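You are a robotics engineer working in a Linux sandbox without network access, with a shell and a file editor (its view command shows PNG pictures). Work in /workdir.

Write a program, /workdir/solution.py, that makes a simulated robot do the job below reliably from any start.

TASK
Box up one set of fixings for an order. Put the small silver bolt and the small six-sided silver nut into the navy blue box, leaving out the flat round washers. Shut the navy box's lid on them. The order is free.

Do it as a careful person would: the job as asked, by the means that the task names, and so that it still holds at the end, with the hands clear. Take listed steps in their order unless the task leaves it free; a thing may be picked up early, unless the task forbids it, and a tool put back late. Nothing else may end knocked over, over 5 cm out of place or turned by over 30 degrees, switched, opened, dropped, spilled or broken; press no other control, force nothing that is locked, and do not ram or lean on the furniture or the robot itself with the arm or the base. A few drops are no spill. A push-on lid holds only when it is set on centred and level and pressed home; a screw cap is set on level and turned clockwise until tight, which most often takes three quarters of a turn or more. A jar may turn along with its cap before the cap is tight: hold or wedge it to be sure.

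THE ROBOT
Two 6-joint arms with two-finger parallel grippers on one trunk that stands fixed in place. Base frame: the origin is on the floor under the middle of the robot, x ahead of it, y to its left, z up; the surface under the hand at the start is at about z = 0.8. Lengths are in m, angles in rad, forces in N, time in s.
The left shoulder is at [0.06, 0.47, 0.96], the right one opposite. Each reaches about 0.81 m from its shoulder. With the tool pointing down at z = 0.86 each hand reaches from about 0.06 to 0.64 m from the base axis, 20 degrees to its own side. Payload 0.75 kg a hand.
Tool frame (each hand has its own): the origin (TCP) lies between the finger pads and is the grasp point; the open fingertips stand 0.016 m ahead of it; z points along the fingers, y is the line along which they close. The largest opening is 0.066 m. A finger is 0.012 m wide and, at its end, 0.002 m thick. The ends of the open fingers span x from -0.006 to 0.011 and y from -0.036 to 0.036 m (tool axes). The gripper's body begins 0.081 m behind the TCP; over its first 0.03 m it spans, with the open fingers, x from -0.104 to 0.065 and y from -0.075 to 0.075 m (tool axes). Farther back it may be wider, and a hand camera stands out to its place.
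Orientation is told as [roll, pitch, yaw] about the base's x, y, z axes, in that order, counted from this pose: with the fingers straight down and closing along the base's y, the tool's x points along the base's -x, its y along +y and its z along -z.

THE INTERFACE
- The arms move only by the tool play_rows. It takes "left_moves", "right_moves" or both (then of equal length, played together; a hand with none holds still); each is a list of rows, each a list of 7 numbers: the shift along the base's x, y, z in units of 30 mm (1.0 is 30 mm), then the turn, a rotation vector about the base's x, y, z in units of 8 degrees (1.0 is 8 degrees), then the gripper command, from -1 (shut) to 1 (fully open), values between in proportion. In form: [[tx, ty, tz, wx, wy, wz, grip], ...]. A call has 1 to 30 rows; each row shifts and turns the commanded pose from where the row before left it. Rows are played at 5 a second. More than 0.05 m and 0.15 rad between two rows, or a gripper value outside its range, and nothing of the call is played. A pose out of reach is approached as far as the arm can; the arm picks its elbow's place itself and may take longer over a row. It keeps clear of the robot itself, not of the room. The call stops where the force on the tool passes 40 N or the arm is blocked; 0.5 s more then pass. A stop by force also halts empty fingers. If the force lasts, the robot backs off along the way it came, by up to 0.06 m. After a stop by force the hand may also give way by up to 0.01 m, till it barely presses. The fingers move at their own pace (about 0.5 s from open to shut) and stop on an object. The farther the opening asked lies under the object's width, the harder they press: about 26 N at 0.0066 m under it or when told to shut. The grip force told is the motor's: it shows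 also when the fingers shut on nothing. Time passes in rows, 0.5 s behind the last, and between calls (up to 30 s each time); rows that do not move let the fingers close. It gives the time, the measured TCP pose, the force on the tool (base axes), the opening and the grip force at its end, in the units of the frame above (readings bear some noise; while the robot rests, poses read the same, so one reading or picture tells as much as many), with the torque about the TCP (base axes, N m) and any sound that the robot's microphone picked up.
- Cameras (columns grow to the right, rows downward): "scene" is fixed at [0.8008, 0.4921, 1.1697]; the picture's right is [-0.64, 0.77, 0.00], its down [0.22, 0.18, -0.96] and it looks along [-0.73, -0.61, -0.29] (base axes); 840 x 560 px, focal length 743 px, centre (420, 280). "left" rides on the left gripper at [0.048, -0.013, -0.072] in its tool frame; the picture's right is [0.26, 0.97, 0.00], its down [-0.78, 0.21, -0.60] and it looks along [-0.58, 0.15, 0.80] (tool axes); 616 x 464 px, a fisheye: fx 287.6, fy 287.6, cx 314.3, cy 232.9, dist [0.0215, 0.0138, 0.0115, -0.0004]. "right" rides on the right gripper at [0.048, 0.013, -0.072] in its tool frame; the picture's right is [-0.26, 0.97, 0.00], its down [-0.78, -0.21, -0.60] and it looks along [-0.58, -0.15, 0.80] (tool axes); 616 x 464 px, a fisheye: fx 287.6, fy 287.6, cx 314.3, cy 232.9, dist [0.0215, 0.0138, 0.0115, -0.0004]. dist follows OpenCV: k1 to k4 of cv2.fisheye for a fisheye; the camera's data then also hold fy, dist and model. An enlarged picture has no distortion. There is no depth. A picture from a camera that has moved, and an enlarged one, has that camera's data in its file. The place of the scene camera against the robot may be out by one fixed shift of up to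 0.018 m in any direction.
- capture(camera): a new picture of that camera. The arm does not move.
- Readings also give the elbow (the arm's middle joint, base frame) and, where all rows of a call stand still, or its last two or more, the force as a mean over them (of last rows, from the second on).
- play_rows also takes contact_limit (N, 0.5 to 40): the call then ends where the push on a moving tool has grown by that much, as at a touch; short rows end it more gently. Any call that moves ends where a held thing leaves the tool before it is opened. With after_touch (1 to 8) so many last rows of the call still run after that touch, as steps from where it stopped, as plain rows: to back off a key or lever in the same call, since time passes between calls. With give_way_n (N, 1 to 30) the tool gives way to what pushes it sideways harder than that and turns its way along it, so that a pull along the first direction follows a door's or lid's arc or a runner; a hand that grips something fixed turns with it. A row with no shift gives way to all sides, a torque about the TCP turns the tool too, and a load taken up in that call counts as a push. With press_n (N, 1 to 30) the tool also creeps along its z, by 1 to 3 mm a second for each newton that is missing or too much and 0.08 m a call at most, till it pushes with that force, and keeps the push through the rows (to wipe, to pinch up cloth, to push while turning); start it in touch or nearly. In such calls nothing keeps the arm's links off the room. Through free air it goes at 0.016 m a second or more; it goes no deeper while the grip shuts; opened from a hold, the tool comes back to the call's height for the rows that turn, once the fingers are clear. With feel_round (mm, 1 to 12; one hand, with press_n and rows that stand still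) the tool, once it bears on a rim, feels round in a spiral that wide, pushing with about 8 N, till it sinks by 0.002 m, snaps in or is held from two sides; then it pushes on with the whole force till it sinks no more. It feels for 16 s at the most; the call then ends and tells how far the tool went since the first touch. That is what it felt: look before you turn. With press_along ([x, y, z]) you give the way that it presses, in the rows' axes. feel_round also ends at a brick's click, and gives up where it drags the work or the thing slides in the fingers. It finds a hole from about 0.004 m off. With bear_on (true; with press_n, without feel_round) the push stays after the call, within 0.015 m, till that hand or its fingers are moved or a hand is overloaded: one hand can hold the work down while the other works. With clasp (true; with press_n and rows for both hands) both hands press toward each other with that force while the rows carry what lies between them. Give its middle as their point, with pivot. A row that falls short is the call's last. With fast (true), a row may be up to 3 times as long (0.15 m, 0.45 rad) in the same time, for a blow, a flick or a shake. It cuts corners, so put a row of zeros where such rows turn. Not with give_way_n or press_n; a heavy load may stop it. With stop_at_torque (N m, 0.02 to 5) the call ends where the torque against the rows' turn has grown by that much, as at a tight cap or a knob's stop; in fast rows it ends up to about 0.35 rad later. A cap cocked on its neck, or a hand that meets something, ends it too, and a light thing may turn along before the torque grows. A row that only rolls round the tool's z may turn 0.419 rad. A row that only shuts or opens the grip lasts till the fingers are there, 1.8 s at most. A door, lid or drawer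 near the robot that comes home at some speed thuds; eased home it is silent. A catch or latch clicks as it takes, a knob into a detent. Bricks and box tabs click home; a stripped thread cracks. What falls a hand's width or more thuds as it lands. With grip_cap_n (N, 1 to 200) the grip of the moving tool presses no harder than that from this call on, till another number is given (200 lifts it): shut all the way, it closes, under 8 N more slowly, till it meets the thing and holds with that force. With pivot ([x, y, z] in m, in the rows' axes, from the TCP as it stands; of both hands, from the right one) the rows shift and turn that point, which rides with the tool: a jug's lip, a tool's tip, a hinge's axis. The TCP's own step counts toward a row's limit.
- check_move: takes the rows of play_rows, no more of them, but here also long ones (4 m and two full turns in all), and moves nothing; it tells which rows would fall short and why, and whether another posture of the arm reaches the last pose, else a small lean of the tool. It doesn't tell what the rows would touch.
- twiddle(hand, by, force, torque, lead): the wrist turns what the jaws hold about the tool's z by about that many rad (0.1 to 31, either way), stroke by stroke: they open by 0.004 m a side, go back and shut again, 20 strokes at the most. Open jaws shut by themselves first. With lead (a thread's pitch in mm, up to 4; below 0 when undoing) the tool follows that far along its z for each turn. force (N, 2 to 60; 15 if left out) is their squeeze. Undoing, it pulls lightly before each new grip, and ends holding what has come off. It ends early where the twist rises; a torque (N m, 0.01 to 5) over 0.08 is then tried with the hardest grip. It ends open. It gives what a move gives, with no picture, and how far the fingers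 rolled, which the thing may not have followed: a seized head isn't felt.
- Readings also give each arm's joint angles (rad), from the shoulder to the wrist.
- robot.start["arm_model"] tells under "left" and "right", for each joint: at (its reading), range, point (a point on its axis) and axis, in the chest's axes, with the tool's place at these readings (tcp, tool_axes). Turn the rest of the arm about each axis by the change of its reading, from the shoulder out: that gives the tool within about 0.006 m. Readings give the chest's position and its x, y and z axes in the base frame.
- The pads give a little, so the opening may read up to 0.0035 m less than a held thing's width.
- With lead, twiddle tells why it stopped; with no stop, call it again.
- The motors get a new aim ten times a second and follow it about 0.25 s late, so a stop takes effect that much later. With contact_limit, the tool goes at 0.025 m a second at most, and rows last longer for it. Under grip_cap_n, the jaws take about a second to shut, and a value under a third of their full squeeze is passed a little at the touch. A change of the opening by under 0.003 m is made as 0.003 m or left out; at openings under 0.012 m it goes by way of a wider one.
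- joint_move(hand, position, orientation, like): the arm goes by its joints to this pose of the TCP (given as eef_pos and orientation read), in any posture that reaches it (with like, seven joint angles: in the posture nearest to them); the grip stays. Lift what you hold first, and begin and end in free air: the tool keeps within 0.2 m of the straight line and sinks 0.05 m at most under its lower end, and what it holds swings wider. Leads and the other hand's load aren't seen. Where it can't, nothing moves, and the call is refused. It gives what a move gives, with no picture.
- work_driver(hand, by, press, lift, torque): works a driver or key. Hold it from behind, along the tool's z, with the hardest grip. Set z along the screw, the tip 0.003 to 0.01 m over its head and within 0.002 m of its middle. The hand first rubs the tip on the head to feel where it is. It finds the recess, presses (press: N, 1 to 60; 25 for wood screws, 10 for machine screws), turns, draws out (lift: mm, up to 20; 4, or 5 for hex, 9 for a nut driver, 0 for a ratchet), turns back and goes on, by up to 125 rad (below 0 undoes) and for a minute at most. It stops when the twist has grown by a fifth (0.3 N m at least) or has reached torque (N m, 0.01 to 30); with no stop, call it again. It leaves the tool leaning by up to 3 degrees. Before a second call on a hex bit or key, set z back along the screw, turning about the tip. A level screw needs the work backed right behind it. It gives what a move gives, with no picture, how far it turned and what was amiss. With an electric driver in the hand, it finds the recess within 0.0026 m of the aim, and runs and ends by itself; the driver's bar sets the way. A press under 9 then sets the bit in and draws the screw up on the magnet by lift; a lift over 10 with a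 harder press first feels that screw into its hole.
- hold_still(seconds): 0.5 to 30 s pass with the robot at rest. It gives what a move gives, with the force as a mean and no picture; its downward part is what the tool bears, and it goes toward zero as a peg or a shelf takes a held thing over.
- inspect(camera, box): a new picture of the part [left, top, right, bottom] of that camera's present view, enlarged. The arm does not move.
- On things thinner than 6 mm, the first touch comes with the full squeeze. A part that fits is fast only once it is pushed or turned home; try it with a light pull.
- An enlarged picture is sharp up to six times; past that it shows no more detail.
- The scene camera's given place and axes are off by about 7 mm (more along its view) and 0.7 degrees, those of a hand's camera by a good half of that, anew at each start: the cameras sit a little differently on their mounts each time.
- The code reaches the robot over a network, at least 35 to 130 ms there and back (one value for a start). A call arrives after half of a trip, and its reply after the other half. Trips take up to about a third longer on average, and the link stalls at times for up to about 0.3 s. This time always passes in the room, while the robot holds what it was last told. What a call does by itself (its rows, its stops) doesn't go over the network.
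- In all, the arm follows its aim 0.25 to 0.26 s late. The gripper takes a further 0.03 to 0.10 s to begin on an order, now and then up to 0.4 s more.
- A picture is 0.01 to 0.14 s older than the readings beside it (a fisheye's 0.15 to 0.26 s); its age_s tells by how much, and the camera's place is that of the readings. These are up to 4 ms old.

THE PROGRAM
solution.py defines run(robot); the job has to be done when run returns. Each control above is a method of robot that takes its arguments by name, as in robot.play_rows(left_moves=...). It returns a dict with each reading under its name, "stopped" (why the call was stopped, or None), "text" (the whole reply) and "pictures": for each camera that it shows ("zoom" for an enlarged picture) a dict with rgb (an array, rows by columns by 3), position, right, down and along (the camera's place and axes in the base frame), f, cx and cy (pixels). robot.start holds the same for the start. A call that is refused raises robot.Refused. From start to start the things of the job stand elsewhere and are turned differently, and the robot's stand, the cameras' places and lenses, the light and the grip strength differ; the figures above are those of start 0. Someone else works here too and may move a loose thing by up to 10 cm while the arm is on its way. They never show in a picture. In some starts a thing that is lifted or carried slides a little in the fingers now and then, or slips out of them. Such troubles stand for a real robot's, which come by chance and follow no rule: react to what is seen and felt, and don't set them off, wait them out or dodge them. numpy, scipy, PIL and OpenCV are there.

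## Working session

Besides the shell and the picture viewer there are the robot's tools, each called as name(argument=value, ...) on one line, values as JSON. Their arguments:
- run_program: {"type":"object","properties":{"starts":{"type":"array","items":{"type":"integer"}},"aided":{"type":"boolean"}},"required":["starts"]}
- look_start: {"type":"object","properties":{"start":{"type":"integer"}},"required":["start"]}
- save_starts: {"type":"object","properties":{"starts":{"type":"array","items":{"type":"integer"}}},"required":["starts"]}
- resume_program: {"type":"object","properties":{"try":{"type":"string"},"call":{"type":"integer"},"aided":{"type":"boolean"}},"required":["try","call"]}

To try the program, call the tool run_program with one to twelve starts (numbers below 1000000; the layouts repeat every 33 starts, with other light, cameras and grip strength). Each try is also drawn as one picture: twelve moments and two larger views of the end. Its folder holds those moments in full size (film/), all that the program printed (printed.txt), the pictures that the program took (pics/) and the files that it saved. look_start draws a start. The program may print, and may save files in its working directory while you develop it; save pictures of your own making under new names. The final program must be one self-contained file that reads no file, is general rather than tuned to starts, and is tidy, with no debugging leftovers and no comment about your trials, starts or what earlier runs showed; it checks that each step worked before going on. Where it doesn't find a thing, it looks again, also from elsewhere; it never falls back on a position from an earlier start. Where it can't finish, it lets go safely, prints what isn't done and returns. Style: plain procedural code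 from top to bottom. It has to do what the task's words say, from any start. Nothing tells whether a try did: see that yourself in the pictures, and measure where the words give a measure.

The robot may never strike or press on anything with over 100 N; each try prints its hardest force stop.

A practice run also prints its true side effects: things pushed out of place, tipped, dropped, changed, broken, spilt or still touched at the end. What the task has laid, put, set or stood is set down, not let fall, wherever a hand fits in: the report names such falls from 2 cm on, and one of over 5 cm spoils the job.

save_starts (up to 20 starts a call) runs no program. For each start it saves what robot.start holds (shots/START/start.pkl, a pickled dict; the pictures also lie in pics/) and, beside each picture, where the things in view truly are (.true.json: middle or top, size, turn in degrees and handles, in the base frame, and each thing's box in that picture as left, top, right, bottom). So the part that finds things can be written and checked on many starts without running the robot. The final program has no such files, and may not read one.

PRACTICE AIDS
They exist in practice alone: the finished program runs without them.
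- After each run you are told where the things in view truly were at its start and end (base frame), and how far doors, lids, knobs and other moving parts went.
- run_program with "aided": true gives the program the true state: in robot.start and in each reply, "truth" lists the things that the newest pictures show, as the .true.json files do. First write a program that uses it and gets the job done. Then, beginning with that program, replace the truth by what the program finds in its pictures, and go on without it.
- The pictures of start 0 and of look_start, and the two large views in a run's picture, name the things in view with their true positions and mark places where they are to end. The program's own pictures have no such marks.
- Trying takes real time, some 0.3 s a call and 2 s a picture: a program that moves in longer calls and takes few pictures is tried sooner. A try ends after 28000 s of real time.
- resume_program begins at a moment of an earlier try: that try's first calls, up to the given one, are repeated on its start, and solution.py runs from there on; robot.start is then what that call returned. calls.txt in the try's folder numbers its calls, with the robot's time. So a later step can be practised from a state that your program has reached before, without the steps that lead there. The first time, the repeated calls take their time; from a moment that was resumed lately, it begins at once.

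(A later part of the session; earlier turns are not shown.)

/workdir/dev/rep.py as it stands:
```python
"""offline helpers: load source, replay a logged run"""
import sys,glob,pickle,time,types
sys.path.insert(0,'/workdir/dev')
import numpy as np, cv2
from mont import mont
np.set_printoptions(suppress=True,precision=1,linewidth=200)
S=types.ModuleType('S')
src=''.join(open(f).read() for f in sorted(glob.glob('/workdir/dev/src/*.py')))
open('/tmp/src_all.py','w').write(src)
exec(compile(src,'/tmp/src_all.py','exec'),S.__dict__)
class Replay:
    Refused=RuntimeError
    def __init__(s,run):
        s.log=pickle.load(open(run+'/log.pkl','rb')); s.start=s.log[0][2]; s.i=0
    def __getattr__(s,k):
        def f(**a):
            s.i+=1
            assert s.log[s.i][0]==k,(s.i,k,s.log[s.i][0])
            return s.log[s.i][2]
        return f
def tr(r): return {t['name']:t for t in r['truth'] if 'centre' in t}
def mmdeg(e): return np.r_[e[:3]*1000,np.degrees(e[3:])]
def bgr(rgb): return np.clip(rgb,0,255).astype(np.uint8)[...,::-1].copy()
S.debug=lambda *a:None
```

run_program(starts=[183,135,70,175,102,148,116,144], aided=true)

```text
start 183: the program ran to its end; ended at 243 s after 158 calls; force stops 0; side effects: none; picture: runs/022_start183/film.png
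truly, at the start (base frame, m): bolt middle [0.4, 0.14, 0.804], turned -90.0 degrees; navy box top [0.374, -0.11, 0.803], turned -85.0 degrees; nut middle [0.216, 0.018, 0.802], turned 50.0 degrees; navy box lid middle [0.436, -0.105, 0.882], turned to 110.0 degrees (shut 0.0, open 150.0); navy box middle [0.374, -0.11, 0.818], turned -85.0 degrees; cardboard offcut middle [0.525, -0.3, 0.801], turned -80.0 degrees; box long tuck flap B middle [0.62, 0.267, 0.83], turned to 90.0 degrees (shut 90.0, open 0.0); small zip bag middle [0.642, -0.056, 0.802], its own corners [[0.612, -0.103, 0.802], [0.672, -0.103, 0.802], [0.672, -0.013, 0.803], [0.612, -0.013, 0.803]], 100% lying open; small zip bag middle [0.642, -0.063, 0.804], its own corners [[0.616, -0.112, 0.803], [0.675, -0.107, 0.803], [0.668, -0.017, 0.804], [0.609, -0.022, 0.804]], 100% lying open; small zip bag middle [0.655, -0.037, 0.806], its own corners [[0.625, -0.083, 0.806], [0.685, -0.083, 0.806], [0.685, 0.006, 0.804], [0.626, 0.007, 0.805]], 100% lying open; small zip bag middle [0.642, -0.069, 0.805], its own corners [[0.609, -0.114, 0.805], [0.669, -0.118, 0.806], [0.675, -0.028, 0.805], [0.615, -0.024, 0.805]], 100% lying open; small zip bag middle [0.655, -0.043, 0.808], its own corners [[0.623, -0.088, 0.808], [0.683, -0.091, 0.808], [0.687, -0.001, 0.807], [0.627, 0.002, 0.807]], 100% lying open; small zip bag middle [0.655, -0.05, 0.811], its own corners [[0.626, -0.097, 0.812], [0.686, -0.095, 0.813], [0.684, -0.006, 0.809], [0.624, -0.007, 0.809]], 100% lying open; small zip bag middle [0.642, -0.076, 0.807], its own corners [[0.615, -0.125, 0.807], [0.675, -0.12, 0.808], [0.669, -0.031, 0.808], [0.609, -0.035, 0.807]], 100% lying open; small zip bag middle [0.642, -0.083, 0.81], its own corners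 [[0.617, -0.132, 0.81], [0.676, -0.126, 0.811], [0.667, -0.036, 0.81], [0.608, -0.042, 0.809]], 100% lying open; uppermost zip bag middle [0.655, -0.069, 0.814], its own corners [[0.629, -0.118, 0.816], [0.689, -0.113, 0.816], [0.681, -0.024, 0.812], [0.621, -0.029, 0.812]], 100% lying open
truly, at the end (base frame, m): bolt middle [0.376, -0.137, 0.809], turned -101.0 degrees; navy box top [0.371, -0.111, 0.803], turned -85.0 degrees; nut middle [0.381, -0.085, 0.806], turned 104.0 degrees; navy box lid middle [0.369, -0.112, 0.837], turned to -0.0 degrees (shut 0.0, open 150.0); second blank lid flap A middle [0.548, 0.539, 0.963], turned to 0.0 degrees (shut 90.0, open 0.0); top blank lid flap A middle [0.549, 0.543, 0.967], turned to 3.0 degrees (shut 90.0, open 0.0); third blank lid flap A middle [0.549, 0.538, 0.959], turned to 0.0 degrees (shut 90.0, open 0.0); parcel scale tare button middle [0.519, -0.475, 0.819], slid to -0.0 (shut 0.0, open 0.002); second blank lid tab middle [0.484, 0.667, 0.963], turned to -0.0 degrees (shut 90.0, open 0.0); third blank lid tab middle [0.484, 0.666, 0.96], turned to -0.0 degrees (shut 90.0, open 0.0); top blank lid tab middle [0.485, 0.671, 0.967], turned to 2.0 degrees (shut 90.0, open 0.0); cardboard offcut middle [0.525, -0.3, 0.801], turned -80.0 degrees; second blank short tuck flap A middle [0.623, 0.534, 0.963], turned to -0.0 degrees (shut 90.0, open 0.0); top blank short tuck flap A middle [0.625, 0.539, 0.967], turned to 2.5 degrees (shut 90.0, open 0.0); third blank short tuck flap A middle [0.625, 0.534, 0.959], turned to 0.0 degrees (shut 90.0, open 0.0); second blank lid middle [0.542, 0.668, 0.963], turned to 0.1 degrees (shut 90.0, open 0.0)
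truly, parts that move: navy box lid turns from 0 (shut) to 150 (open) degrees: 110 at the start, -0 to 110 on the way, -0 at the end; box long tuck flap B turns from 90 (shut) to 0 (open) degrees: 90 at the start, 90 to 90 on the way, 90 at the end; parcel scale tare button slides from 0 (shut) to 2 (open) mm: -0 at the start, -0 to -0 on the way, -0 at the end; box side wall B turns from 90 (shut) to 0 (open) degrees: 88 at the start, 88 to 88 on the way, 88 at the end; box front wall turns from 90 (shut) to 0 (open) degrees: 90 at the start, 90 to 90 on the way, 90 at the end; box inner wall turns from 180 (shut) to 0 (open) degrees: 180 at the start, 180 to 180 on the way, 180 at the end; second blank lid flap A turns from 90 (shut) to 0 (open) degrees: 0 at the start, 0 to 0 on the way, 0 at the end; third blank lid flap A turns from 90 (shut) to 0 (open) degrees: 0 at the start, 0 to 0 on the way, 0 at the end
The bolt and the nut are in the navy box, and its lid is shut.

start 135: the program ran to its end; ended at 304 s after 193 calls; force stops 0; side effects: none; picture: runs/022_start135/film.png
truly, at the start (base frame, m): bolt middle [0.4, 0.09, 0.804], turned -90.0 degrees; navy box top [0.407, -0.061, 0.803], turned -110.0 degrees; nut middle [0.296, 0.049, 0.802], turned -97.0 degrees; navy box lid middle [0.466, -0.082, 0.882], turned to 110.0 degrees (shut 0.0, open 150.0); navy box middle [0.407, -0.061, 0.818], turned -110.0 degrees; cardboard offcut middle [0.525, -0.35, 0.801], turned -80.0 degrees; small zip bag middle [0.642, -0.133, 0.81], its own corners [[0.617, -0.182, 0.81], [0.676, -0.176, 0.811], [0.667, -0.086, 0.81], [0.608, -0.092, 0.809]], 100% lying open; small zip bag middle [0.642, -0.126, 0.807], its own corners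 [[0.615, -0.175, 0.807], [0.675, -0.17, 0.808], [0.669, -0.081, 0.808], [0.609, -0.085, 0.807]], 100% lying open; small zip bag middle [0.642, -0.119, 0.805], its own corners [[0.609, -0.164, 0.805], [0.669, -0.168, 0.806], [0.675, -0.078, 0.805], [0.615, -0.074, 0.805]], 100% lying open; small zip bag middle [0.642, -0.113, 0.804], its own corners [[0.616, -0.162, 0.803], [0.675, -0.157, 0.803], [0.668, -0.067, 0.804], [0.609, -0.072, 0.804]], 100% lying open; small zip bag middle [0.642, -0.106, 0.802], its own corners [[0.612, -0.153, 0.802], [0.672, -0.153, 0.802], [0.672, -0.063, 0.803], [0.612, -0.063, 0.803]], 100% lying open; cardboard offcut middle [0.585, -0.352, 0.801], turned 15.0 degrees; uppermost zip bag middle [0.655, -0.119, 0.814], its own corners [[0.629, -0.168, 0.816], [0.689, -0.163, 0.816], [0.681, -0.074, 0.812], [0.621, -0.079, 0.812]], 100% lying open; small zip bag middle [0.655, -0.1, 0.811], its own corners [[0.626, -0.147, 0.812], [0.686, -0.145, 0.813], [0.684, -0.056, 0.809], [0.624, -0.057, 0.809]], 100% lying open; small zip bag middle [0.655, -0.133, 0.804], its own corners [[0.63, -0.182, 0.803], [0.69, -0.175, 0.804], [0.68, -0.086, 0.804], [0.62, -0.093, 0.804]], 100% lying open; small zip bag middle [0.655, -0.093, 0.808], its own corners [[0.623, -0.138, 0.808], [0.683, -0.141, 0.808], [0.687, -0.051, 0.807], [0.627, -0.048, 0.807]], 100% lying open
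truly, at the end (base frame, m): bolt middle [0.411, -0.088, 0.809], turned -124.0 degrees; navy box top [0.408, -0.059, 0.803], turned -110.0 degrees; nut middle [0.426, -0.04, 0.806], turned -173.0 degrees; navy box lid middle [0.406, -0.059, 0.837], turned to -0.0 degrees (shut 0.0, open 150.0); parcel scale tare button middle [0.519, -0.525, 0.819], slid to -0.0 (shut 0.0, open 0.002); cardboard offcut middle [0.525, -0.35, 0.801], turned -80.0 degrees; cardboard offcut middle [0.585, -0.352, 0.801], turned 15.0 degrees; parcel scale middle [0.605, -0.47, 0.809], turned -90.0 degrees; box front wall middle [0.619, 0.284, 0.829], turned to 90.0 degrees (shut 90.0, open 0.0); packing slip middle [0.535, -0.645, 0.8], turned -87.0 degrees; box inner wall middle [0.626, 0.283, 0.83], turned to 180.0 degrees (shut 180.0, open 0.0); washer middle [0.593, 0.247, 0.801], turned -90.0 degrees; box long tuck flap B middle [0.62, 0.217, 0.83], turned to 90.0 degrees (shut 90.0, open 0.0); navy box middle [0.408, -0.059, 0.818], turned -110.0 degrees; box side wall A middle [0.674, 0.395, 0.826], turned to 89.0 degrees (shut 90.0, open 0.0)
truly, parts that move: navy box lid turns from 0 (shut) to 150 (open) degrees: 110 at the start, 0 to 110 on the way, -0 at the end; box long tuck flap B turns from 90 (shut) to 0 (open) degrees: 90 at the start, 90 to 90 on the way, 90 at the end; parcel scale tare button slides from 0 (shut) to 2 (open) mm: -0 at the start, -0 to -0 on the way, -0 at the end; box side wall B turns from 90 (shut) to 0 (open) degrees: 88 at the start, 88 to 88 on the way, 88 at the end; box front wall turns from 90 (shut) to 0 (open) degrees: 90 at the start, 90 to 90 on the way, 90 at the end; box inner wall turns from 180 (shut) to 0 (open) degrees: 180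 at the start, 180 to 180 on the way, 180 at the end; box lid flap B turns from 90 (shut) to 0 (open) degrees: 47 at the start, 47 to 47 on the way, 47 at the end; second blank lid flap A turns from 90 (shut) to 0 (open) degrees: 0 at the start, 0 to 0 on the way, 0 at the end
The bolt and the nut are in the navy box, and its lid is shut.

start 70: the program ran to its end; ended at 230 s after 153 calls; force stops 0; side effects: none; picture: runs/022_start70/film.png
truly, at the start (base frame, m): bolt middle [0.45, 0.14, 0.804], turned -90.0 degrees; navy box top [0.385, -0.117, 0.803], turned 122.0 degrees; nut middle [0.281, -0.007, 0.802], turned 142.0 degrees; navy box lid middle [0.332, -0.15, 0.882], turned to 110.0 degrees (shut 0.0, open 150.0); navy box middle [0.385, -0.117, 0.818], turned 122.0 degrees; cardboard offcut middle [0.575, -0.3, 0.801], turned -80.0 degrees; washer middle [0.643, 0.297, 0.801], turned -90.0 degrees; box side wall B middle [0.713, 0.218, 0.826], turned to 88.0 degrees (shut 90.0, open 0.0); small zip bag middle [0.692, -0.063, 0.804], its own corners [[0.666, -0.112, 0.803], [0.725, -0.107, 0.803], [0.718, -0.017, 0.804], [0.659, -0.022, 0.804]], 100% lying open; small zip bag middle [0.705, -0.037, 0.806], its own corners [[0.675, -0.083, 0.806], [0.735, -0.084, 0.806], [0.735, 0.006, 0.804], [0.676, 0.007, 0.805]], 100% lying open; small zip bag middle [0.692, -0.069, 0.805], its own corners [[0.659, -0.114, 0.805], [0.719, -0.118, 0.806], [0.725, -0.028, 0.805], [0.665, -0.024, 0.805]], 100% lying open; small zip bag middle [0.705, -0.043, 0.808], its own corners [[0.673, -0.088, 0.808], [0.733, -0.091, 0.808], [0.737, -0.001, 0.807], [0.677, 0.002, 0.807]], 100% lying open; small zip bag middle [0.705, -0.05, 0.811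], its own corners [[0.676, -0.097, 0.812], [0.736, -0.095, 0.813], [0.734, -0.006, 0.809], [0.674, -0.007, 0.809]], 100% lying open; small zip bag middle [0.692, -0.076, 0.807], its own corners [[0.665, -0.125, 0.807], [0.725, -0.12, 0.808], [0.719, -0.031, 0.808], [0.659, -0.035, 0.807]], 100% lying open; small zip bag middle [0.692, -0.083, 0.81], its own corners [[0.667, -0.132, 0.81], [0.726, -0.126, 0.811], [0.717, -0.037, 0.81], [0.658, -0.042, 0.809]], 100% lying open
truly, at the end (base frame, m): bolt middle [0.401, -0.116, 0.809], turned 114.0 degrees; navy box top [0.387, -0.115, 0.803], turned 122.0 degrees; nut middle [0.401, -0.135, 0.806], turned 91.0 degrees; navy box lid middle [0.389, -0.114, 0.837], turned to -0.0 degrees (shut 0.0, open 150.0); parcel scale tare button middle [0.569, -0.475, 0.819], slid to -0.0 (shut 0.0, open 0.002); cardboard offcut middle [0.575, -0.3, 0.801], turned -80.0 degrees; navy box middle [0.387, -0.115, 0.818], turned 122.0 degrees; packing slip middle [0.585, -0.595, 0.8], turned -87.0 degrees; parcel scale middle [0.655, -0.42, 0.809], turned -90.0 degrees; cardboard offcut middle [0.635, -0.302, 0.801], turned 15.0 degrees; box front wall middle [0.669, 0.334, 0.829], turned to 90.0 degrees (shut 90.0, open 0.0)
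truly, parts that move: navy box lid turns from 0 (shut) to 150 (open) degrees: 110 at the start, -0 to 110 on the way, -0 at the end; box side wall B turns from 90 (shut) to 0 (open) degrees: 88 at the start, 88 to 88 on the way, 88 at the end; parcel scale tare button slides from 0 (shut) to 2 (open) mm: -0 at the start, -0 to -0 on the way, -0 at the end; box long tuck flap B turns from 90 (shut) to 0 (open) degrees: 90 at the start, 90 to 90 on the way, 90 at the end; box front wall turns from 90 (shut) to 0 (open) degrees: 90 at the start, 90 to 90 on the way, 90 at the end; box inner wall turns from 180 (shut) to 0 (open) degrees: 180 at the start, 180 to 180 on the way, 180 at the end; box back wall turns from 90 (shut) to 57 (open) degrees: 57 at the start, 57 to 57 on the way, 57 at the end; box short tuck flap B turns from 90 (shut) to 0 (open) degrees: -3 at the start, -3 to -3 on the way, -3 at the end
The bolt and the nut are in the navy box, and its lid is shut.

start 175: the program ran to its end; ended at 246 s after 156 calls; force stops 0; side effects: none; picture: runs/022_start175/film.png
truly, at the start (base frame, m): bolt middle [0.4, 0.09, 0.804], turned -90.0 degrees; navy box top [0.323, -0.087, 0.803], turned 158.0 degrees; nut middle [0.278, 0.143, 0.802], turned 96.0 degrees; navy box lid middle [0.3, -0.145, 0.882], turned to 110.0 degrees (shut 0.0, open 150.0); navy box middle [0.323, -0.087, 0.818], turned 158.0 degrees; cardboard offcut middle [0.525, -0.35, 0.801], turned -80.0 degrees; cardboard offcut middle [0.586, -0.352, 0.801], turned 15.0 degrees; washer middle [0.593, 0.247, 0.801], turned -90.0 degrees; small zip bag middle [0.642, -0.133, 0.81], its own corners [[0.617, -0.182, 0.81], [0.676, -0.176, 0.811], [0.667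, -0.086, 0.81], [0.608, -0.092, 0.809]], 100% lying open; small zip bag middle [0.642, -0.126, 0.807], its own corners [[0.615, -0.174, 0.807], [0.675, -0.17, 0.808], [0.669, -0.081, 0.808], [0.609, -0.085, 0.807]], 100% lying open; small zip bag middle [0.642, -0.119, 0.805], its own corners [[0.609, -0.164, 0.805], [0.669, -0.168, 0.806], [0.675, -0.078, 0.805], [0.615, -0.074, 0.805]], 100% lying open; small zip bag middle [0.642, -0.113, 0.804], its own corners [[0.616, -0.162, 0.803], [0.676, -0.157, 0.803], [0.668, -0.067, 0.804], [0.609, -0.072, 0.804]], 100% lying open; small zip bag middle [0.642, -0.106, 0.802], its own corners [[0.612, -0.153, 0.802], [0.672, -0.153, 0.802], [0.672, -0.063, 0.803], [0.612, -0.063, 0.803]], 100% lying open; uppermost zip bag middle [0.655, -0.119, 0.814], its own corners [[0.629, -0.168, 0.816], [0.689, -0.163, 0.816], [0.681, -0.073, 0.812], [0.621, -0.079, 0.812]], 100% lying open
truly, at the end (base frame, m): bolt middle [0.344, -0.111, 0.809], turned 167.0 degrees; navy box top [0.32, -0.088, 0.803], turned 158.0 degrees; nut middle [0.296, -0.079, 0.806], turned 75.0 degrees; navy box lid middle [0.321, -0.086, 0.837], turned to -0.0 degrees (shut 0.0, open 150.0); parcel scale tare button middle [0.519, -0.525, 0.819], slid to -0.0 (shut 0.0, open 0.002); cardboard offcut middle [0.525, -0.35, 0.801], turned -80.0 degrees; cardboard offcut middle [0.586, -0.352, 0.801], turned 15.0 degrees; navy box middle [0.32, -0.088, 0.818], turned 158.0 degrees; parcel scale middle [0.605, -0.47, 0.809], turned -90.0 degrees; box front wall middle [0.619, 0.284, 0.829], turned to 90.0 degrees (shut 90.0, open 0.0); box inner wall middle [0.626, 0.284, 0.83], turned to 180.0 degrees (shut 180.0, open 0.0); packing slip middle [0.535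, -0.645, 0.8], turned -87.0 degrees; washer middle [0.593, 0.247, 0.801], turned -90.0 degrees; box side wall A middle [0.674, 0.395, 0.826], turned to 89.0 degrees (shut 90.0, open 0.0); box long tuck flap B middle [0.62, 0.217, 0.83], turned to 90.0 degrees (shut 90.0, open 0.0)
truly, parts that move: navy box lid turns from 0 (shut) to 150 (open) degrees: 110 at the start, -0 to 110 on the way, -0 at the end; parcel scale tare button slides from 0 (shut) to 2 (open) mm: -0 at the start, -0 to -0 on the way, -0 at the end; box long tuck flap B turns from 90 (shut) to 0 (open) degrees: 90 at the start, 90 to 90 on the way, 90 at the end; box side wall B turns from 90 (shut) to 0 (open) degrees: 88 at the start, 88 to 88 on the way, 88 at the end; box front wall turns from 90 (shut) to 0 (open) degrees: 90 at the start, 90 to 90 on the way, 90 at the end; box inner wall turns from 180 (shut) to 0 (open) degrees: 180 at the start, 180 to 180 on the way, 180 at the end; box lid flap B turns from 90 (shut) to 0 (open) degrees: 47 at the start, 47 to 47 on the way, 47 at the end; box short tuck flap B turns from 90 (shut) to 0 (open) degrees: -3 at the start, -3 to -3 on the way, -3 at the end
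The bolt and the nut are in the navy box, and its lid is shut.

start 102: the program ran to its end; ended at 251 s after 163 calls; force stops 0; side effects: none; picture: runs/022_start102/film.png
truly, at the start (base frame, m): bolt middle [0.4, 0.09, 0.804], turned -90.0 degrees; navy box top [0.407, -0.061, 0.803], turned -110.0 degrees; nut middle [0.296, 0.049, 0.802], turned -97.0 degrees; navy box lid middle [0.466, -0.082, 0.882], turned to 110.0 degrees (shut 0.0, open 150.0); navy box middle [0.407, -0.061, 0.818], turned -110.0 degrees; cardboard offcut middle [0.525, -0.35, 0.801], turned -80.0 degrees; cardboard offcut middle [0.585, -0.352, 0.801], turned 15.0 degrees; small zip bag middle [0.642, -0.133, 0.81], its own corners [[0.617, -0.182, 0.81], [0.676, -0.176, 0.811], [0.667, -0.086, 0.81], [0.608, -0.092, 0.809]], 100% lying open; small zip bag middle [0.642, -0.126, 0.807], its own corners [[0.615, -0.175, 0.807], [0.675, -0.17, 0.808], [0.669, -0.081, 0.808], [0.609, -0.085, 0.807]], 100% lying open; small zip bag middle [0.642, -0.119, 0.805], its own corners [[0.609, -0.164, 0.805], [0.669, -0.168, 0.806], [0.675, -0.078, 0.805], [0.615, -0.074, 0.805]], 100% lying open; small zip bag middle [0.642, -0.113, 0.804], its own corners [[0.616, -0.162, 0.803], [0.675, -0.157, 0.803], [0.668, -0.067, 0.804], [0.609, -0.072, 0.804]], 100% lying open; washer middle [0.593, 0.247, 0.801], turned -90.0 degrees; uppermost zip bag middle [0.655, -0.119, 0.814], its own corners [[0.629, -0.168, 0.816], [0.689, -0.163, 0.816], [0.681, -0.074, 0.812], [0.621, -0.079, 0.812]], 100% lying open; small zip bag middle [0.642, -0.106, 0.802], its own corners [[0.612, -0.153, 0.802], [0.672, -0.153, 0.802], [0.672, -0.063, 0.803], [0.612, -0.063, 0.803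]], 100% lying open; small zip bag middle [0.655, -0.133, 0.804], its own corners [[0.63, -0.182, 0.803], [0.69, -0.175, 0.804], [0.68, -0.086, 0.804], [0.62, -0.093, 0.804]], 100% lying open; small zip bag middle [0.655, -0.1, 0.811], its own corners [[0.626, -0.147, 0.812], [0.686, -0.145, 0.813], [0.684, -0.056, 0.809], [0.624, -0.057, 0.809]], 100% lying open
truly, at the end (base frame, m): bolt middle [0.41, -0.088, 0.809], turned -125.0 degrees; navy box top [0.406, -0.061, 0.803], turned -109.0 degrees; nut middle [0.424, -0.041, 0.806], turned -173.0 degrees; navy box lid middle [0.405, -0.061, 0.837], turned to -0.0 degrees (shut 0.0, open 150.0); parcel scale tare button middle [0.519, -0.525, 0.819], slid to -0.0 (shut 0.0, open 0.002); cardboard offcut middle [0.525, -0.35, 0.801], turned -80.0 degrees; cardboard offcut middle [0.585, -0.352, 0.801], turned 15.0 degrees; parcel scale middle [0.605, -0.47, 0.809], turned -90.0 degrees; box front wall middle [0.619, 0.284, 0.829], turned to 90.0 degrees (shut 90.0, open 0.0); packing slip middle [0.535, -0.645, 0.8], turned -87.0 degrees; box inner wall middle [0.626, 0.283, 0.83], turned to 180.0 degrees (shut 180.0, open 0.0); washer middle [0.593, 0.247, 0.801], turned -90.0 degrees; navy box middle [0.406, -0.061, 0.818], turned -109.0 degrees; box long tuck flap B middle [0.62, 0.217, 0.83], turned to 90.0 degrees (shut 90.0, open 0.0)
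truly, parts that move: navy box lid turns from 0 (shut) to 150 (open) degrees: 110 at the start, -0 to 110 on the way, -0 at the end; box side wall B turns from 90 (shut) to 0 (open) degrees: 88 at the start, 88 to 88 on the way, 88 at the end; box front wall turns from 90 (shut) to 0 (open) degrees: 90 at the start, 90 to 90 on the way, 90 at the end; box inner wall turns from 180 (shut) to 0 (open) degrees: 180 at the start, 180 to 180 on the way, 180 at the end; box long tuck flap B turns from 90 (shut) to 0 (open) degrees: 90 at the start, 90 to 90 on the way, 90 at the end; parcel scale tare button slides from 0 (shut) to 2 (open) mm: -0 at the start, -0 to -0 on the way, -0 at the end; box lid flap B turns from 90 (shut) to 0 (open) degrees: 47 at the start, 47 to 47 on the way, 47 at the end; second blank short tuck flap A turns from 90 (shut) to 0 (open) degrees: -0 at the start, -0 to -0 on the way, -0 at the end
The bolt and the nut are in the navy box, and its lid is shut.

start 148: the program ran to its end; ended at 301 s after 186 calls; force stops 0; side effects: none; picture: runs/022_start148/film.png
truly, at the start (base frame, m): bolt middle [0.4, 0.14, 0.804], turned -90.0 degrees; navy box top [0.318, -0.114, 0.803], turned -79.0 degrees; nut middle [0.387, 0.056, 0.802], turned -160.0 degrees; navy box lid middle [0.379, -0.102, 0.882], turned to 110.0 degrees (shut 0.0, open 150.0); navy box middle [0.318, -0.114, 0.818], turned -79.0 degrees; cardboard offcut middle [0.525, -0.3, 0.801], turned -80.0 degrees; cardboard offcut middle [0.585, -0.302, 0.801], turned 15.0 degrees; parcel scale tare button middle [0.519, -0.475, 0.819], slid to -0.0 (shut 0.0, open 0.002); box long tuck flap B middle [0.62, 0.267, 0.83], turned to 90.0 degrees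 (shut 90.0, open 0.0); parcel scale middle [0.605, -0.42, 0.809], turned -90.0 degrees; washer middle [0.593, 0.297, 0.801], turned -90.0 degrees; box side wall B middle [0.663, 0.218, 0.826], turned to 88.0 degrees (shut 90.0, open 0.0); small zip bag middle [0.642, -0.083, 0.81], its own corners [[0.617, -0.132, 0.81], [0.676, -0.126, 0.811], [0.667, -0.036, 0.81], [0.608, -0.042, 0.809]], 100% lying open; small zip bag middle [0.642, -0.076, 0.807], its own corners [[0.615, -0.125, 0.807], [0.675, -0.12, 0.808], [0.669, -0.031, 0.808], [0.609, -0.035, 0.807]], 100% lying open; small zip bag middle [0.655, -0.037, 0.806], its own corners [[0.625, -0.083, 0.806], [0.685, -0.083, 0.806], [0.685, 0.006, 0.804], [0.626, 0.007, 0.805]], 100% lying open; small zip bag middle [0.655, -0.043, 0.808], its own corners [[0.623, -0.088, 0.808], [0.683, -0.091, 0.808], [0.687, -0.001, 0.807], [0.627, 0.002, 0.807]], 100% lying open
truly, at the end (base frame, m): bolt middle [0.31, -0.132, 0.809], turned 90.0 degrees; navy box top [0.313, -0.11, 0.803], turned -79.0 degrees; nut middle [0.314, -0.083, 0.806], turned 71.0 degrees; navy box lid middle [0.311, -0.11, 0.837], turned to -0.0 degrees (shut 0.0, open 150.0); parcel scale tare button middle [0.519, -0.475, 0.819], slid to -0.0 (shut 0.0, open 0.002); cardboard offcut middle [0.525, -0.3, 0.801], turned -80.0 degrees; navy box middle [0.313, -0.11, 0.818], turned -79.0 degrees; parcel scale middle [0.605, -0.42, 0.809], turned -90.0 degrees; packing slip middle [0.535, -0.595, 0.8], turned -87.0 degrees; cardboard offcut middle [0.585, -0.302, 0.801], turned 15.0 degrees; box front wall middle [0.619, 0.334, 0.829], turned to 90.0 degrees (shut 90.0, open 0.0); washer middle [0.593, 0.297, 0.801], turned -90.0 degrees;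 box inner wall middle [0.626, 0.333, 0.83], turned to 180.0 degrees (shut 180.0, open 0.0); box long tuck flap B middle [0.62, 0.267, 0.83], turned to 90.0 degrees (shut 90.0, open 0.0); marker pen middle [0.615, -0.595, 0.809], turned -82.0 degrees
truly, parts that move: navy box lid turns from 0 (shut) to 150 (open) degrees: 110 at the start, -0 to 110 on the way, -0 at the end; parcel scale tare button slides from 0 (shut) to 2 (open) mm: -0 at the start, -0 to -0 on the way, -0 at the end; box long tuck flap B turns from 90 (shut) to 0 (open) degrees: 90 at the start, 90 to 90 on the way, 90 at the end; box side wall B turns from 90 (shut) to 0 (open) degrees: 88 at the start, 88 to 88 on the way, 88 at the end; box front wall turns from 90 (shut) to 0 (open) degrees: 90 at the start, 90 to 90 on the way, 90 at the end; box inner wall turns from 180 (shut) to 0 (open) degrees: 180 at the start, 180 to 180 on the way, 180 at the end; second blank lid flap A turns from 90 (shut) to 0 (open) degrees: 0 at the start, 0 to 0 on the way, 0 at the end; top blank lid flap A turns from 90 (shut) to 0 (open) degrees: 3 at the start, 3 to 3 on the way, 3 at the end
The bolt and the nut are in the navy box, and its lid is shut.

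start 116: the program ran to its end; ended at 315 s after 212 calls; force stops 0; side effects: none; picture: runs/022_start116/film.png
truly, at the start (base frame, m): bolt middle [0.4, 0.14, 0.804], turned -90.0 degrees; navy box top [0.386, -0.073, 0.803], turned 0.0 degrees; nut middle [0.303, 0.059, 0.802], turned -1.0 degrees; navy box lid middle [0.386, -0.011, 0.882], turned to 110.0 degrees (shut 0.0, open 150.0); navy box middle [0.386, -0.073, 0.818], turned 0.0 degrees; washer middle [0.593, 0.297, 0.801], turned -90.0 degrees; box side wall B middle [0.663, 0.218, 0.826], turned to 88.0 degrees (shut 90.0, open 0.0); box front wall middle [0.619, 0.334, 0.829], turned to 90.0 degrees (shut 90.0, open 0.0); box inner wall middle [0.626, 0.334, 0.83], turned to 180.0 degrees (shut 180.0, open 0.0); cardboard offcut middle [0.525, -0.3, 0.801], turned -80.0 degrees; small zip bag middle [0.655, -0.037, 0.806], its own corners [[0.625, -0.083, 0.806], [0.685, -0.083, 0.806], [0.685, 0.007, 0.804], [0.626, 0.007, 0.805]], 100% lying open; small zip bag middle [0.642, -0.056, 0.802], its own corners [[0.612, -0.103, 0.802], [0.672, -0.103, 0.802], [0.672, -0.013, 0.803], [0.612, -0.013, 0.803]], 100% lying open; small zip bag middle [0.655, -0.043, 0.808], its own corners [[0.623, -0.088, 0.808], [0.683, -0.091, 0.808], [0.687, -0.001, 0.807], [0.627, 0.002, 0.807]], 100% lying open; small zip bag middle [0.642, -0.063, 0.804], its own corners [[0.616, -0.112, 0.803], [0.676, -0.107, 0.803], [0.668, -0.017, 0.804], [0.609, -0.022, 0.804]], 100% lying open; small zip bag middle [0.655, -0.05, 0.811], its own corners [[0.626, -0.097, 0.812], [0.686, -0.095, 0.813], [0.684, -0.005, 0.809], [0.624, -0.007, 0.809]], 100% lying open; small zip bag middle [0.642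, -0.069, 0.805], its own corners [[0.609, -0.114, 0.805], [0.669, -0.118, 0.806], [0.675, -0.028, 0.805], [0.615, -0.024, 0.805]], 100% lying open
truly, at the end (base frame, m): bolt middle [0.411, -0.064, 0.809], turned 172.0 degrees; navy box top [0.386, -0.073, 0.803], turned 0.0 degrees; nut middle [0.361, -0.084, 0.806], turned 85.0 degrees; navy box lid middle [0.386, -0.075, 0.837], turned to -0.0 degrees (shut 0.0, open 150.0); parcel scale tare button middle [0.519, -0.475, 0.819], slid to -0.0 (shut 0.0, open 0.002); cardboard offcut middle [0.525, -0.3, 0.801], turned -80.0 degrees; packing slip middle [0.535, -0.595, 0.8], turned -87.0 degrees; parcel scale middle [0.605, -0.42, 0.809], turned -90.0 degrees; box front wall middle [0.619, 0.334, 0.829], turned to 90.0 degrees (shut 90.0, open 0.0); cardboard offcut middle [0.586, -0.302, 0.801], turned 15.0 degrees; box inner wall middle [0.626, 0.334, 0.83], turned to 180.0 degrees (shut 180.0, open 0.0); washer middle [0.593, 0.297, 0.801], turned -90.0 degrees; box long tuck flap B middle [0.62, 0.267, 0.83], turned to 90.0 degrees (shut 90.0, open 0.0); navy box middle [0.386, -0.073, 0.818], turned 0.0 degrees; marker pen middle [0.615, -0.595, 0.809], turned -82.0 degrees
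truly, parts that move: navy box lid turns from 0 (shut) to 150 (open) degrees: 110 at the start, -0 to 110 on the way, -0 at the end; box side wall B turns from 90 (shut) to 0 (open) degrees: 88 at the start, 88 to 88 on the way, 88 at the end; box front wall turns from 90 (shut) to 0 (open) degrees: 90 at the start, 90 to 90 on the way, 90 at the end; box inner wall turns from 180 (shut) to 0 (open) degrees: 180 at the start, 180 to 180 on the way, 180 at the end; box lid flap B turns from 90 (shut) to 0 (open) degrees: 47 at the start, 47 to 47 on the way, 47 at the end; box long tuck flap B turns from 90 (shut) to 0 (open) degrees: 90 at the start, 90 to 90 on the way, 90 at the end; second blank lid flap A turns from 90 (shut) to 0 (open) degrees: 0 at the start, 0 to 0 on the way, 0 at the end; third blank lid flap A turns from 90 (shut) to 0 (open) degrees: 0 at the start, 0 to 0 on the way, 0 at the end
The bolt and the nut are in the navy box, and its lid is shut.

start 144: the program ran to its end; ended at 330 s after 213 calls; force stops 0; side effects: none; picture: runs/022_start144/film.png
truly, at the start (base frame, m): bolt middle [0.4, 0.14, 0.804], turned -90.0 degrees; navy box top [0.374, -0.091, 0.803], turned 70.0 degrees; nut middle [0.414, 0.062, 0.802], turned -72.0 degrees; navy box lid middle [0.315, -0.07, 0.882], turned to 110.0 degrees (shut 0.0, open 150.0); navy box middle [0.374, -0.091, 0.818], turned 70.0 degrees; cardboard offcut middle [0.525, -0.3, 0.801], turned -80.0 degrees
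truly, at the end (base frame, m): bolt middle [0.367, -0.116, 0.809], turned 87.0 degrees; navy box top [0.373, -0.088, 0.803], turned 70.0 degrees; nut middle [0.39, -0.067, 0.806], turned -47.0 degrees; navy box lid middle [0.375, -0.089, 0.837], turned to -0.0 degrees (shut 0.0, open 150.0); parcel scale tare button middle [0.519, -0.475, 0.819], slid to -0.0 (shut 0.0, open 0.002); cardboard offcut middle [0.525, -0.3, 0.801], turned -80.0 degrees; packing slip middle [0.535, -0.595, 0.8], turned -87.0 degrees; parcel scale middle [0.605, -0.42, 0.809], turned -90.0 degrees; cardboard offcut middle [0.586, -0.302, 0.801], turned 15.0 degrees; box front wall middle [0.619, 0.334, 0.829], turned to 90.0 degrees (shut 90.0, open 0.0); box inner wall middle [0.626, 0.334, 0.83], turned to 180.0 degrees (shut 180.0, open 0.0); washer middle [0.593, 0.297, 0.801], turned -90.0 degrees; navy box middle [0.373, -0.088, 0.818], turned 70.0 degrees; box long tuck flap B middle [0.62, 0.267, 0.83], turned to 90.0 degrees (shut 90.0, open 0.0); marker pen middle [0.615, -0.595, 0.809], turned -82.0 degrees
truly, parts that move: navy box lid turns from 0 (shut) to 150 (open) degrees: 110 at the start, -0 to 110 on the way, -0 at the end; box side wall B turns from 90 (shut) to 0 (open) degrees: 88 at the start, 88 to 88 on the way, 88 at the end; box front wall turns from 90 (shut) to 0 (open) degrees: 90 at the start, 90 to 90 on the way, 90 at the end; box inner wall turns from 180 (shut) to 0 (open) degrees: 180 at the start, 180 to 180 on the way, 180 at the end; box lid flap B turns from 90 (shut) to 0 (open) degrees: 47 at the start, 47 to 47 on the way, 47 at the end; box long tuck flap B turns from 90 (shut) to 0 (open) degrees: 90 at the start, 90 to 90 on the way, 90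 at the end; second blank lid flap A turns from 90 (shut) to 0 (open) degrees: 0 at the start, 0 to 0 on the way, 0 at the end; third blank lid flap A turns from 90 (shut) to 0 (open) degrees: 0 at the start, 0 to 0 on the way, 0 at the end
The bolt and the nut are in the navy box, and its lid is shut.
```

```bash
cd /workdir/dev; python3 summ.py 022 | sed 's/ s([-0-9,]*)//g'
```

```text
022_start70 16:box0.88/1.90 [n6:.9] | 20:R c0.0  [n6:.89] [n6:.85] down(2,2,1.0) o9 drop c0.1 set(-0,-1,-0) [n6:.89] [b1:.92] | 71:L c0.0  [b1:.88] [b1:.7] down(0,0,1.7) o4 drop c1.8 set(2,-2,1) [b1:.88 n6:.88] <129 heard: thud> lid(5,3,1 F16) 152:box0.94/0.00
022_start102 16:box0.87/1.89 [n6:.92] | 20:R c0.1  [n6:.81] [n6:.77] down(1,1,-0.1) o8 drop c0.3 set(-1,-1,-1) [n6:.93] [b1:.86] | 78:L c0.1  [b1:.84] [b1:.62] down(1,-0,-0.1) o4 drop c0.8 set(-1,2,-2) [b1:.89 n6:.92] <134 heard: thud> lid(3,1,-1 F15) 162:box0.80/0.00
022_start116 16:box0.78/1.90 [n6:.93] | 20:R c1.0  [n6:.86] [n6:.77] down(-0,-0,0.2) o9 drop c0.2 set(-1,-2,-1) [n6:.89] [b1:.86] | 78:L c0.1 relay [b1:.84] [b1:.62] down(-0,1,-0.0) o4 drop c0.2 set(0,-0,0) [b1:.86] | 125:R c0.1  [b1:.81] [b1:.89] down(-1,-2,0.0) o4 drop c0.2 set(0,-1,-0) [n6:.9 b1:.8] <183 heard: thud> lid(0,2,-1 F15) 211:box0.79/0.00
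022_start135 16:box0.93/1.90 [n6:.94] | 20:R c0.1  [n6:.87] [n6:.87] down(0,0,-0.5) o8 drop c0.3 set(0,-1,-0) [n6:.93] [b1:.89] | 76:L c0.1  [b1:.85] [b1:.61] down(1,-0,0.9) o4 drop c0.8 set(-0,1,-1) [b1:.9 n6:.94] lid(1,1,-1 F16) 158:box0.79/0.85 lid(3,1,-2 F14) 192:box0.92/0.00
022_start144 16:box0.83/1.90 [n6:.94] | 20:L c0.0  [n6:.92] [n6:.89] down(-2,1,-0.0) o9 drop c2.9 set(-1,-1,-1) [n6:.91] [b1:.89] | 76:L c0.1 relay [b1:.85] [b1:.63] down(-1,1,0.9) o4 drop c0.2 set(-0,2,-1) [b1:.89] | 126:R c0.1  [b1:.89] [b1:.9] down(-0,1,1.0) o4 drop c0.2 set(1,1,-1) [b1:.93 n6:.92] lid(3,4,-0 F15) 212:box0.91/0.00
022_start148 16:box0.94/1.87 [n6:.94] | 20:L c0.1  [n6:.92] [n6:.88] down(-0,-0,0.7) o9 drop c0.8 set(0,1,-0) [n6:.92] [b1:.87] | 83:L c0.0  [b1:.85] [b1:.61] down(-0,0,0.7) o4 drop c1.5 108:BOXCHK(0.0,-0.01) set(-1,2,-2) 136:BOXCHK(8.3,0.94) 150:box0.94/1.90 [b1:.8 n6:.91] lid(-0,1,0 F19) 185:box0.93/0.00
022_start175 16:box0.86/1.89 [n6:.91] | 20:L c0.0  23:BOXCHK(6.2,0.93) [n6:.91] [n6:.91] down(1,-2,0.2) o8 drop c0.3 set(-0,0,0) [n6:.85] [b1:.87] | 72:L c0.1  [b1:.82] [b1:.59] down(-0,1,0.5) o4 drop c0.6 set(-0,-0,0) [n6:.86 b1:.78] lid(3,4,0 F17) 155:box0.81/0.00
022_start183 16:box0.90/1.90 [n6:.92] | 20:R c0.3  [n6:.9] [n6:.88] down(0,1,-0.6) o9 drop c0.2 <48 NO GRAIN 40 4> set(-0,-1,0) [n6:.92] [b1:.87] | 75:L c0.0  [b1:.83] [b1:.59] down(0,0,0.2) o4 drop c1.2 set(-1,0,-1) [b1:.89 n6:.92] lid(-0,0,-0 F15) 157:box0.85/0.00
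```

```bash
cd /workdir/dev; cat > t_ev.py <<'EOF'
import sys; from rep import *
run=sys.argv[1]; a,b=int(sys.argv[2]),int(sys.argv[3])
log=pickle.load(open(f'/workdir/runs/{run}/log.pkl','rb'))
for i in range(a,min(b,len(log))):
    k,ar,r=log[i]; T=tr(r) if 'truth' in r else {}
    s=f'{i} {k[:4]} t{r["t"]:.0f}'
    if 'navy box' in T: s+=' box'+str((np.array(T['navy box']['centre'])*1000).round(1))
    if 'navy box lid' in T: s+=' lid'+str({x:y for x,y in T['navy box lid'].items() if x in('angle','turned_to','at','joint','open')})+str((np.array(T['navy box lid']['centre'])*1000).round(0))
    print(s)
EOF
python3 t_ev.py 022_start135 128 170 | grep -v "^[0-9]* play t[0-9]*$"; python3 t_ev.py 022_start148 100 138 | grep -v "^[0-9]* play t[0-9]*$"; sed -n '/^9[0-9] /p;/^1[0-3][0-9] /p' ../runs/022_start148/debug.txt | cut -c1-200; cat calls.py pics.py
```

```text
100 play t146 box[ 318. -114.  818.] lid{}[ 379. -102.  882.]
101 play t147 box[ 318. -114.  818.] lid{}[ 379. -102.  882.]
102 play t148 box[ 318. -114.  818.] lid{}[ 379. -102.  882.]
103 play t150 box[ 318. -114.  818.] lid{}[ 379. -102.  882.]
104 play t152 box[ 318. -114.  818.] lid{}[ 379. -102.  882.]
105 play t153 box[ 318. -114.  818.] lid{}[ 379. -102.  882.]
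106 play t155 box[ 318. -114.  818.] lid{}[ 379. -102.  882.]
107 play t156 box[ 318. -114.  818.] lid{}[ 379. -102.  882.]
91 parts [('bolt', 180, array([0.4008, 0.1394, 0.8   ]), np.float64(3.14), 0.85)]
91 hand off [ 0.4606  0.4367 38.7661]
95 parts [('bolt', 180, array([0.4001, 0.1398, 0.8   ]), np.float64(3.09), 0.61)]
95 hand off [-0.4252  0.7909 10.1375]
102 down [-0.3182  0.083   0.6991]
103 opening 0.0043
105 drop {'pose': array([ 0.3214, -0.1386,  0.8155, -0.4837, -0.2793, -3.2483]), 'opening': 0.019, 'slant': False, 'cost': np.float64(1.5106116734245347)}
108 box check [0. 0.] [0. 0.] 0.0 -0.015748031496062992
108 stage [-4.4241  3.9567  2.3636] 16.96659932843403
110 box check [-0.5 -1.5] [-1.2892  0.    ] 2.7 0.9068894474000924
110 stage [-3.834   8.8898  5.6322] 16.96659932843403
112 box check [-2. -2.] [-0.  0.] 2.8 0.8618722748047246
112 stage [-2.7786  8.408  18.7516] 16.96659932843403
114 box check [ 0. -3.] [2.5783 0.    ] 4.3 0.800380262754033
114 stage [-2.6292  5.3373 19.0928] 16.96659932843403
116 box check [ 0.  -1.5] [-0.4297  0.    ] 1.7 0.9459385242166388
116 stage [-0.7361  5.5898 16.7682] 16.96659932843403
118 box check [ 0.  -0.5] [0. 0.] 0.5 0.9502797219100898
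118 stage [-0.274   5.7475 17.5273] 16.96659932843403
120 box check [-2.5  0. ] [0. 0.] 2.5 0.9229330088605137
120 stage [-0.5733  1.5462 21.9718] 16.96659932843403
128 set down [-1.3266  1.824  -2.2863] 0.0043
136 box check [-3.5  7.5] [0. 0.] 8.3 0.9414848240086279
import sys; sys.path.insert(0,'/workdir/dev')
from rep import *
np.set_printoptions(suppress=True,precision=1,linewidth=220)
log=pickle.load(open('/workdir/runs/'+sys.argv[1]+'/log.pkl','rb'))
for i,(k,a,r) in enumerate(log):
    if int(sys.argv[2])<=i<=int(sys.argv[3]):
        if k=='play_rows':
            n=list(a)[0]; h=n.split('_')[0]; rows=np.array(a[n])
            print(i,h[0],f"t={r['t']:.0f} n={len(rows)} d={rows[:,:3].sum(0)*30} w={rows[:,3:6].sum(0)*8} ->",np.array(r[h+'_eef_pos'])*1000,'F',np.array(r[h+'_wrist_force']),'o',r[h+'_opening'],r['stopped'] or '',*[l for l in r['text'].split('\n') if 'heard' in l])
        else:
            T=tr(r) if 'truth' in r else {}
            print(i,k,{n:(T[n]['centre'],T[n].get('yaw')) for n in ('bolt','nut','navy box') if n in T} if k=='capture' else '')
import sys; sys.path.insert(0,'/workdir/dev')
from rep import *
ims=[]; cache={}
cols=int(sys.argv[1]); size=int(sys.argv[2])
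for a in sys.argv[3:]:
    run,i=a.split(':')
    if run not in cache: cache[run]=pickle.load(open('/workdir/runs/'+run+'/log.pkl','rb'))
    for j in i.split(','):
        while not cache[run][int(j)][2]["pictures"]: j=str(int(j)+1)
        p=list(cache[run][int(j)][2]['pictures'].values())[0]
        im=bgr(p['rgb']); s=size/max(im.shape); im=cv2.resize(im,None,fx=s,fy=s,interpolation=cv2.INTER_AREA)
        o=np.zeros((size,size,3),np.uint8); o[:im.shape[0],:im.shape[1]]=im; cv2.putText(o,run[4:]+':'+j,(4,size-6),0,0.5,(0,255,0),1); ims.append(o)
while len(ims)%cols: ims.append(ims[0]*0)
cv2.imwrite('/tmp/o.png',np.vstack([np.hstack(ims[i:i+cols]) for i in range(0,len(ims),cols)]))Traceback (most recent call last):
  File "/workdir/dev/t_ev.py", line 6, in <module>
    s=f'{i} {k[:4]} t{r["t"]:.0f}'
                      ~^^^^^
KeyError: 't'
Traceback (most recent call last):
  File "/workdir/dev/t_ev.py", line 6, in <module>
    s=f'{i} {k[:4]} t{r["t"]:.0f}'
                      ~^^^^^
KeyError: 't'
```

```bash
cd /workdir/dev; cat > t_ev.py <<'EOF'
import sys; from rep import *
run=sys.argv[1]; a,b=int(sys.argv[2]),int(sys.argv[3])
log=pickle.load(open(f'/workdir/runs/{run}/log.pkl','rb')); last=None
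for i in range(a,min(b,len(log))):
    k,ar,r=log[i]; T=tr(r) if 'truth' in r else {}
    s=''
    if 'navy box' in T: s+=' box'+str((np.array(T['navy box']['centre'])*1000).round(1))
    if 'navy box lid' in T: s+=' lid'+str((np.array(T['navy box lid']['centre'])*1000).round(0))
    if s and s!=last: print(i,k[:4],s)
    last=s or last
EOF
python3 t_ev.py 022_start135 128 195; python3 t_ev.py 022_start148 100 138; python3 calls.py 022_start148 121 134; python3 calls.py 022_start135 132 150
```

```text
128 capt  box[407. -61. 818.] lid[466. -82. 882.]
130 play  box[407. -61. 818.] lid[415. -64. 868.]
131 play  box[407. -61. 818.] lid[405. -60. 838.]
132 play  box[407. -61. 818.] lid[405. -60. 837.]
137 play  box[407. -60. 818.] lid[405. -60. 837.]
140 play  box[407. -60. 818.] lid[405. -59. 837.]
142 play  box[408. -60. 818.] lid[406. -59. 837.]
143 play  box[407. -60. 818.] lid[405. -59. 837.]
170 play  box[407. -60. 818.] lid[406. -59. 837.]
173 play  box[408. -60. 818.] lid[406. -59. 837.]
174 play  box[408. -59. 818.] lid[406. -58. 837.]
176 play  box[408. -58. 818.] lid[407. -58. 837.]
177 play  box[408. -59. 818.] lid[406. -59. 837.]
193 play  lid[406. -59. 837.]
100 play  box[ 318. -114.  818.] lid[ 379. -102.  882.]
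130 play  box[ 315. -106.  818.] lid[376. -94. 882.]
121 l t=178 n=3 d=[  0.4  -1.1 -18.3] w=[-1.9 -0.8  0.1] -> [ 312.4 -129.   865.7] F [ 1.7 -5.   5. ] o 0.0043 
122 l t=179 n=2 d=[ 0.8 -0.4 -7.5] w=[-0.2 -0.1  0.4] -> [ 313.8 -129.9  862. ] F [ 2.4 -5.1  6.2] o 0.0043 
123 l t=180 n=2 d=[-0.6  0.5 -7.8] w=[ 0.2  0.1 -0. ] -> [ 314.2 -130.4  854.6] F [ 3.3 -4.   5.9] o 0.0043 
124 l t=181 n=3 d=[ -1.    1.  -14.4] w=[ 0.3  0.  -0. ] -> [ 311.6 -128.6  839.5] F [ 2.3 -5.   6. ] o 0.0043 
125 l t=182 n=4 d=[ 1.  -0.5 -6. ] w=[-0.2 -0.2 -0. ] -> [ 311.6 -129.   833.2] F [ 1.9 -4.2  5.6] o 0.0043 
126 l t=183 n=3 d=[ 1.  -0.3 -4.5] w=[ 0.1 -0.   0.1] -> [ 312.9 -128.8  828.6] F [ 2.7 -5.5  5.5] o 0.0043 
127 l t=184 n=2 d=[ 0.2 -0.4 -2.2] w=[ 0.   0.1 -0.1] -> [ 312.4 -128.5  826.2] F [-1.1 -2.3  4.5] o 0.0043 
128 l t=185 n=2 d=[ 0.  0. -2.] w=[0. 0. 0.] -> [ 311.9 -127.7  822. ] F [-3.   7.3  3.9] o 0.0043 
129 l t=187 n=4 d=[0. 0. 0.] w=[0. 0. 0.] -> [ 311.7 -127.4  821.9] F [ 0.1  1.4 -0.4] o 0.0193 
130 l t=189 n=5 d=[-2.9  5.  31.5] w=[ 2.3  0.9 -0.2] -> [ 307.7 -116.8  823.8] F [-1.5  4.5 -8.9] o 0.0195 
131 l t=191 n=10 d=[ -0.1   0.2 146.8] w=[-0.7 -0.3 -0. ] -> [ 311.4 -124.8  975.2] F [-2.9  8.9 -8.5] o 0.0195 
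132 l t=198 n=30 d=[-17.6 414.9  44.5] w=[ -3.4  51.8 134.7] -> [ 295.9  285.6 1044.6] F [10.3 -8.5  3.7] o 0.0195 
133 l t=201 n=10 d=[ -5.2 124.4  12.8] w=[ 5.4  5.7 42.9] -> [ 291.1  410.6 1059.8] F [11.4 -4.6  3.9] o 0.0195 
134 r t=203 n=11 d=[ 32.7 295.2 -50.8] w=[ 0.3 -0.6 53.4] -> [ 322.  -118.3 1004.8] F [-10.3 -15.6  -7. ] o 0.0659 
132 r t=204 n=2 d=[ 0.  0. -2.] w=[0. 0. 0.] -> [380.4 -47.  855.7] F [12.8 16.4 -0.4] o 0.014 
133 r t=205 n=2 d=[ 0.  0. -2.] w=[0. 0. 0.] -> [380.7 -46.5 855.7] F [11.1 14.1  0.8] o 0.014 
134 r t=206 n=2 d=[ 0.  0. -2.] w=[0. 0. 0.] -> [380.6 -46.  855.6] F [12.8 16.9  3.7] o 0.014 
135 r t=207 n=2 d=[ 0.  0. -2.] w=[0. 0. 0.] -> [380.7 -45.8 855.6] F [11.5 15.1  5. ] o 0.0137 
136 r t=208 n=2 d=[ 0.  0. -2.] w=[0. 0. 0.] -> [380.8 -45.8 855.5] F [ 9.6 10.8  5.9] o 0.0137 
137 r t=209 n=2 d=[ 0.  0. -2.] w=[0. 0. 0.] -> [380.8 -45.8 855.5] F [11.  13.8  7.9] o 0.0137 
138 r t=210 n=2 d=[ 0.  0. -2.] w=[0. 0. 0.] -> [380.8 -45.7 855.5] F [10.4 13.   8.8] o 0.0137 
139 r t=211 n=2 d=[ 0.  0. -2.] w=[0. 0. 0.] -> [380.9 -45.6 855.5] F [ 9.9 12.1 10.9] o 0.014 
140 r t=212 n=2 d=[ 0.  0. -2.] w=[0. 0. 0.] -> [381.5 -45.1 855.3] F [ 9.3 11.  12. ] o 0.0144 
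141 r t=213 n=2 d=[ 0.  0. -2.] w=[0. 0. 0.] -> [381.7 -44.9 855.3] F [ 7.9 11.2 12.8] o 0.0148 
142 r t=214 n=2 d=[ 0.  0. -2.] w=[0. 0. 0.] -> [381.8 -44.4 855.6] F [ 8.5  9.1 15.7] o 0.0151 
143 r t=216 n=6 d=[-0.3  0.9 37.2] w=[ 0.4 -0.6 -0.1] -> [378.1 -47.8 862.6] F [-0.3 -0.5 -8.7] o 0.014 
144 r t=218 n=8 d=[  0.    0.  122.7] w=[0. 0. 0.] -> [381.6 -41.9 994.5] F [ -9.1 -11.7  -9. ] o 0.014 
145 r t=221 n=14 d=[ -90.8 -366.7   48.8] w=[-1.4 -1.3 19.3] -> [ 292.9 -408.1 1058.2] F [11.6  3.6  4.1] o 0.014 
146 l t=225 n=15 d=[   8.3 -406.9  -50.6] w=[  0.1   0.  -62.2] -> [ 299.7    6.6 1008.4] F [-11.7  22.9  -8.1] o 0.0659 
147 l t=226 n=2 d=[0. 0. 0.] w=[0. 0. 0.] -> [ 298.9    6.2 1008.4] F [-10.8  20.6  -7.2] o 0.0659 
148 capture {'bolt': ([0.411, -0.088, 0.809], -124.0), 'nut': ([0.426, -0.04, 0.806], -173.0), 'navy box': ([0.407, -0.06, 0.818], -110.0)}
149 l t=228 n=5 d=[80.8 56.8 -0.5] w=[-0.3  0.2 10.4] -> [379.5  60.9 994.9] F [  7.9 -10.2   1.9] o 0.0659 
150 l t=229 n=2 d=[0. 0. 0.] w=[0. 0. 0.] -> [379.5  60.9 994.9] F [  8.1 -10.5   0.6] o 0.0659 
```

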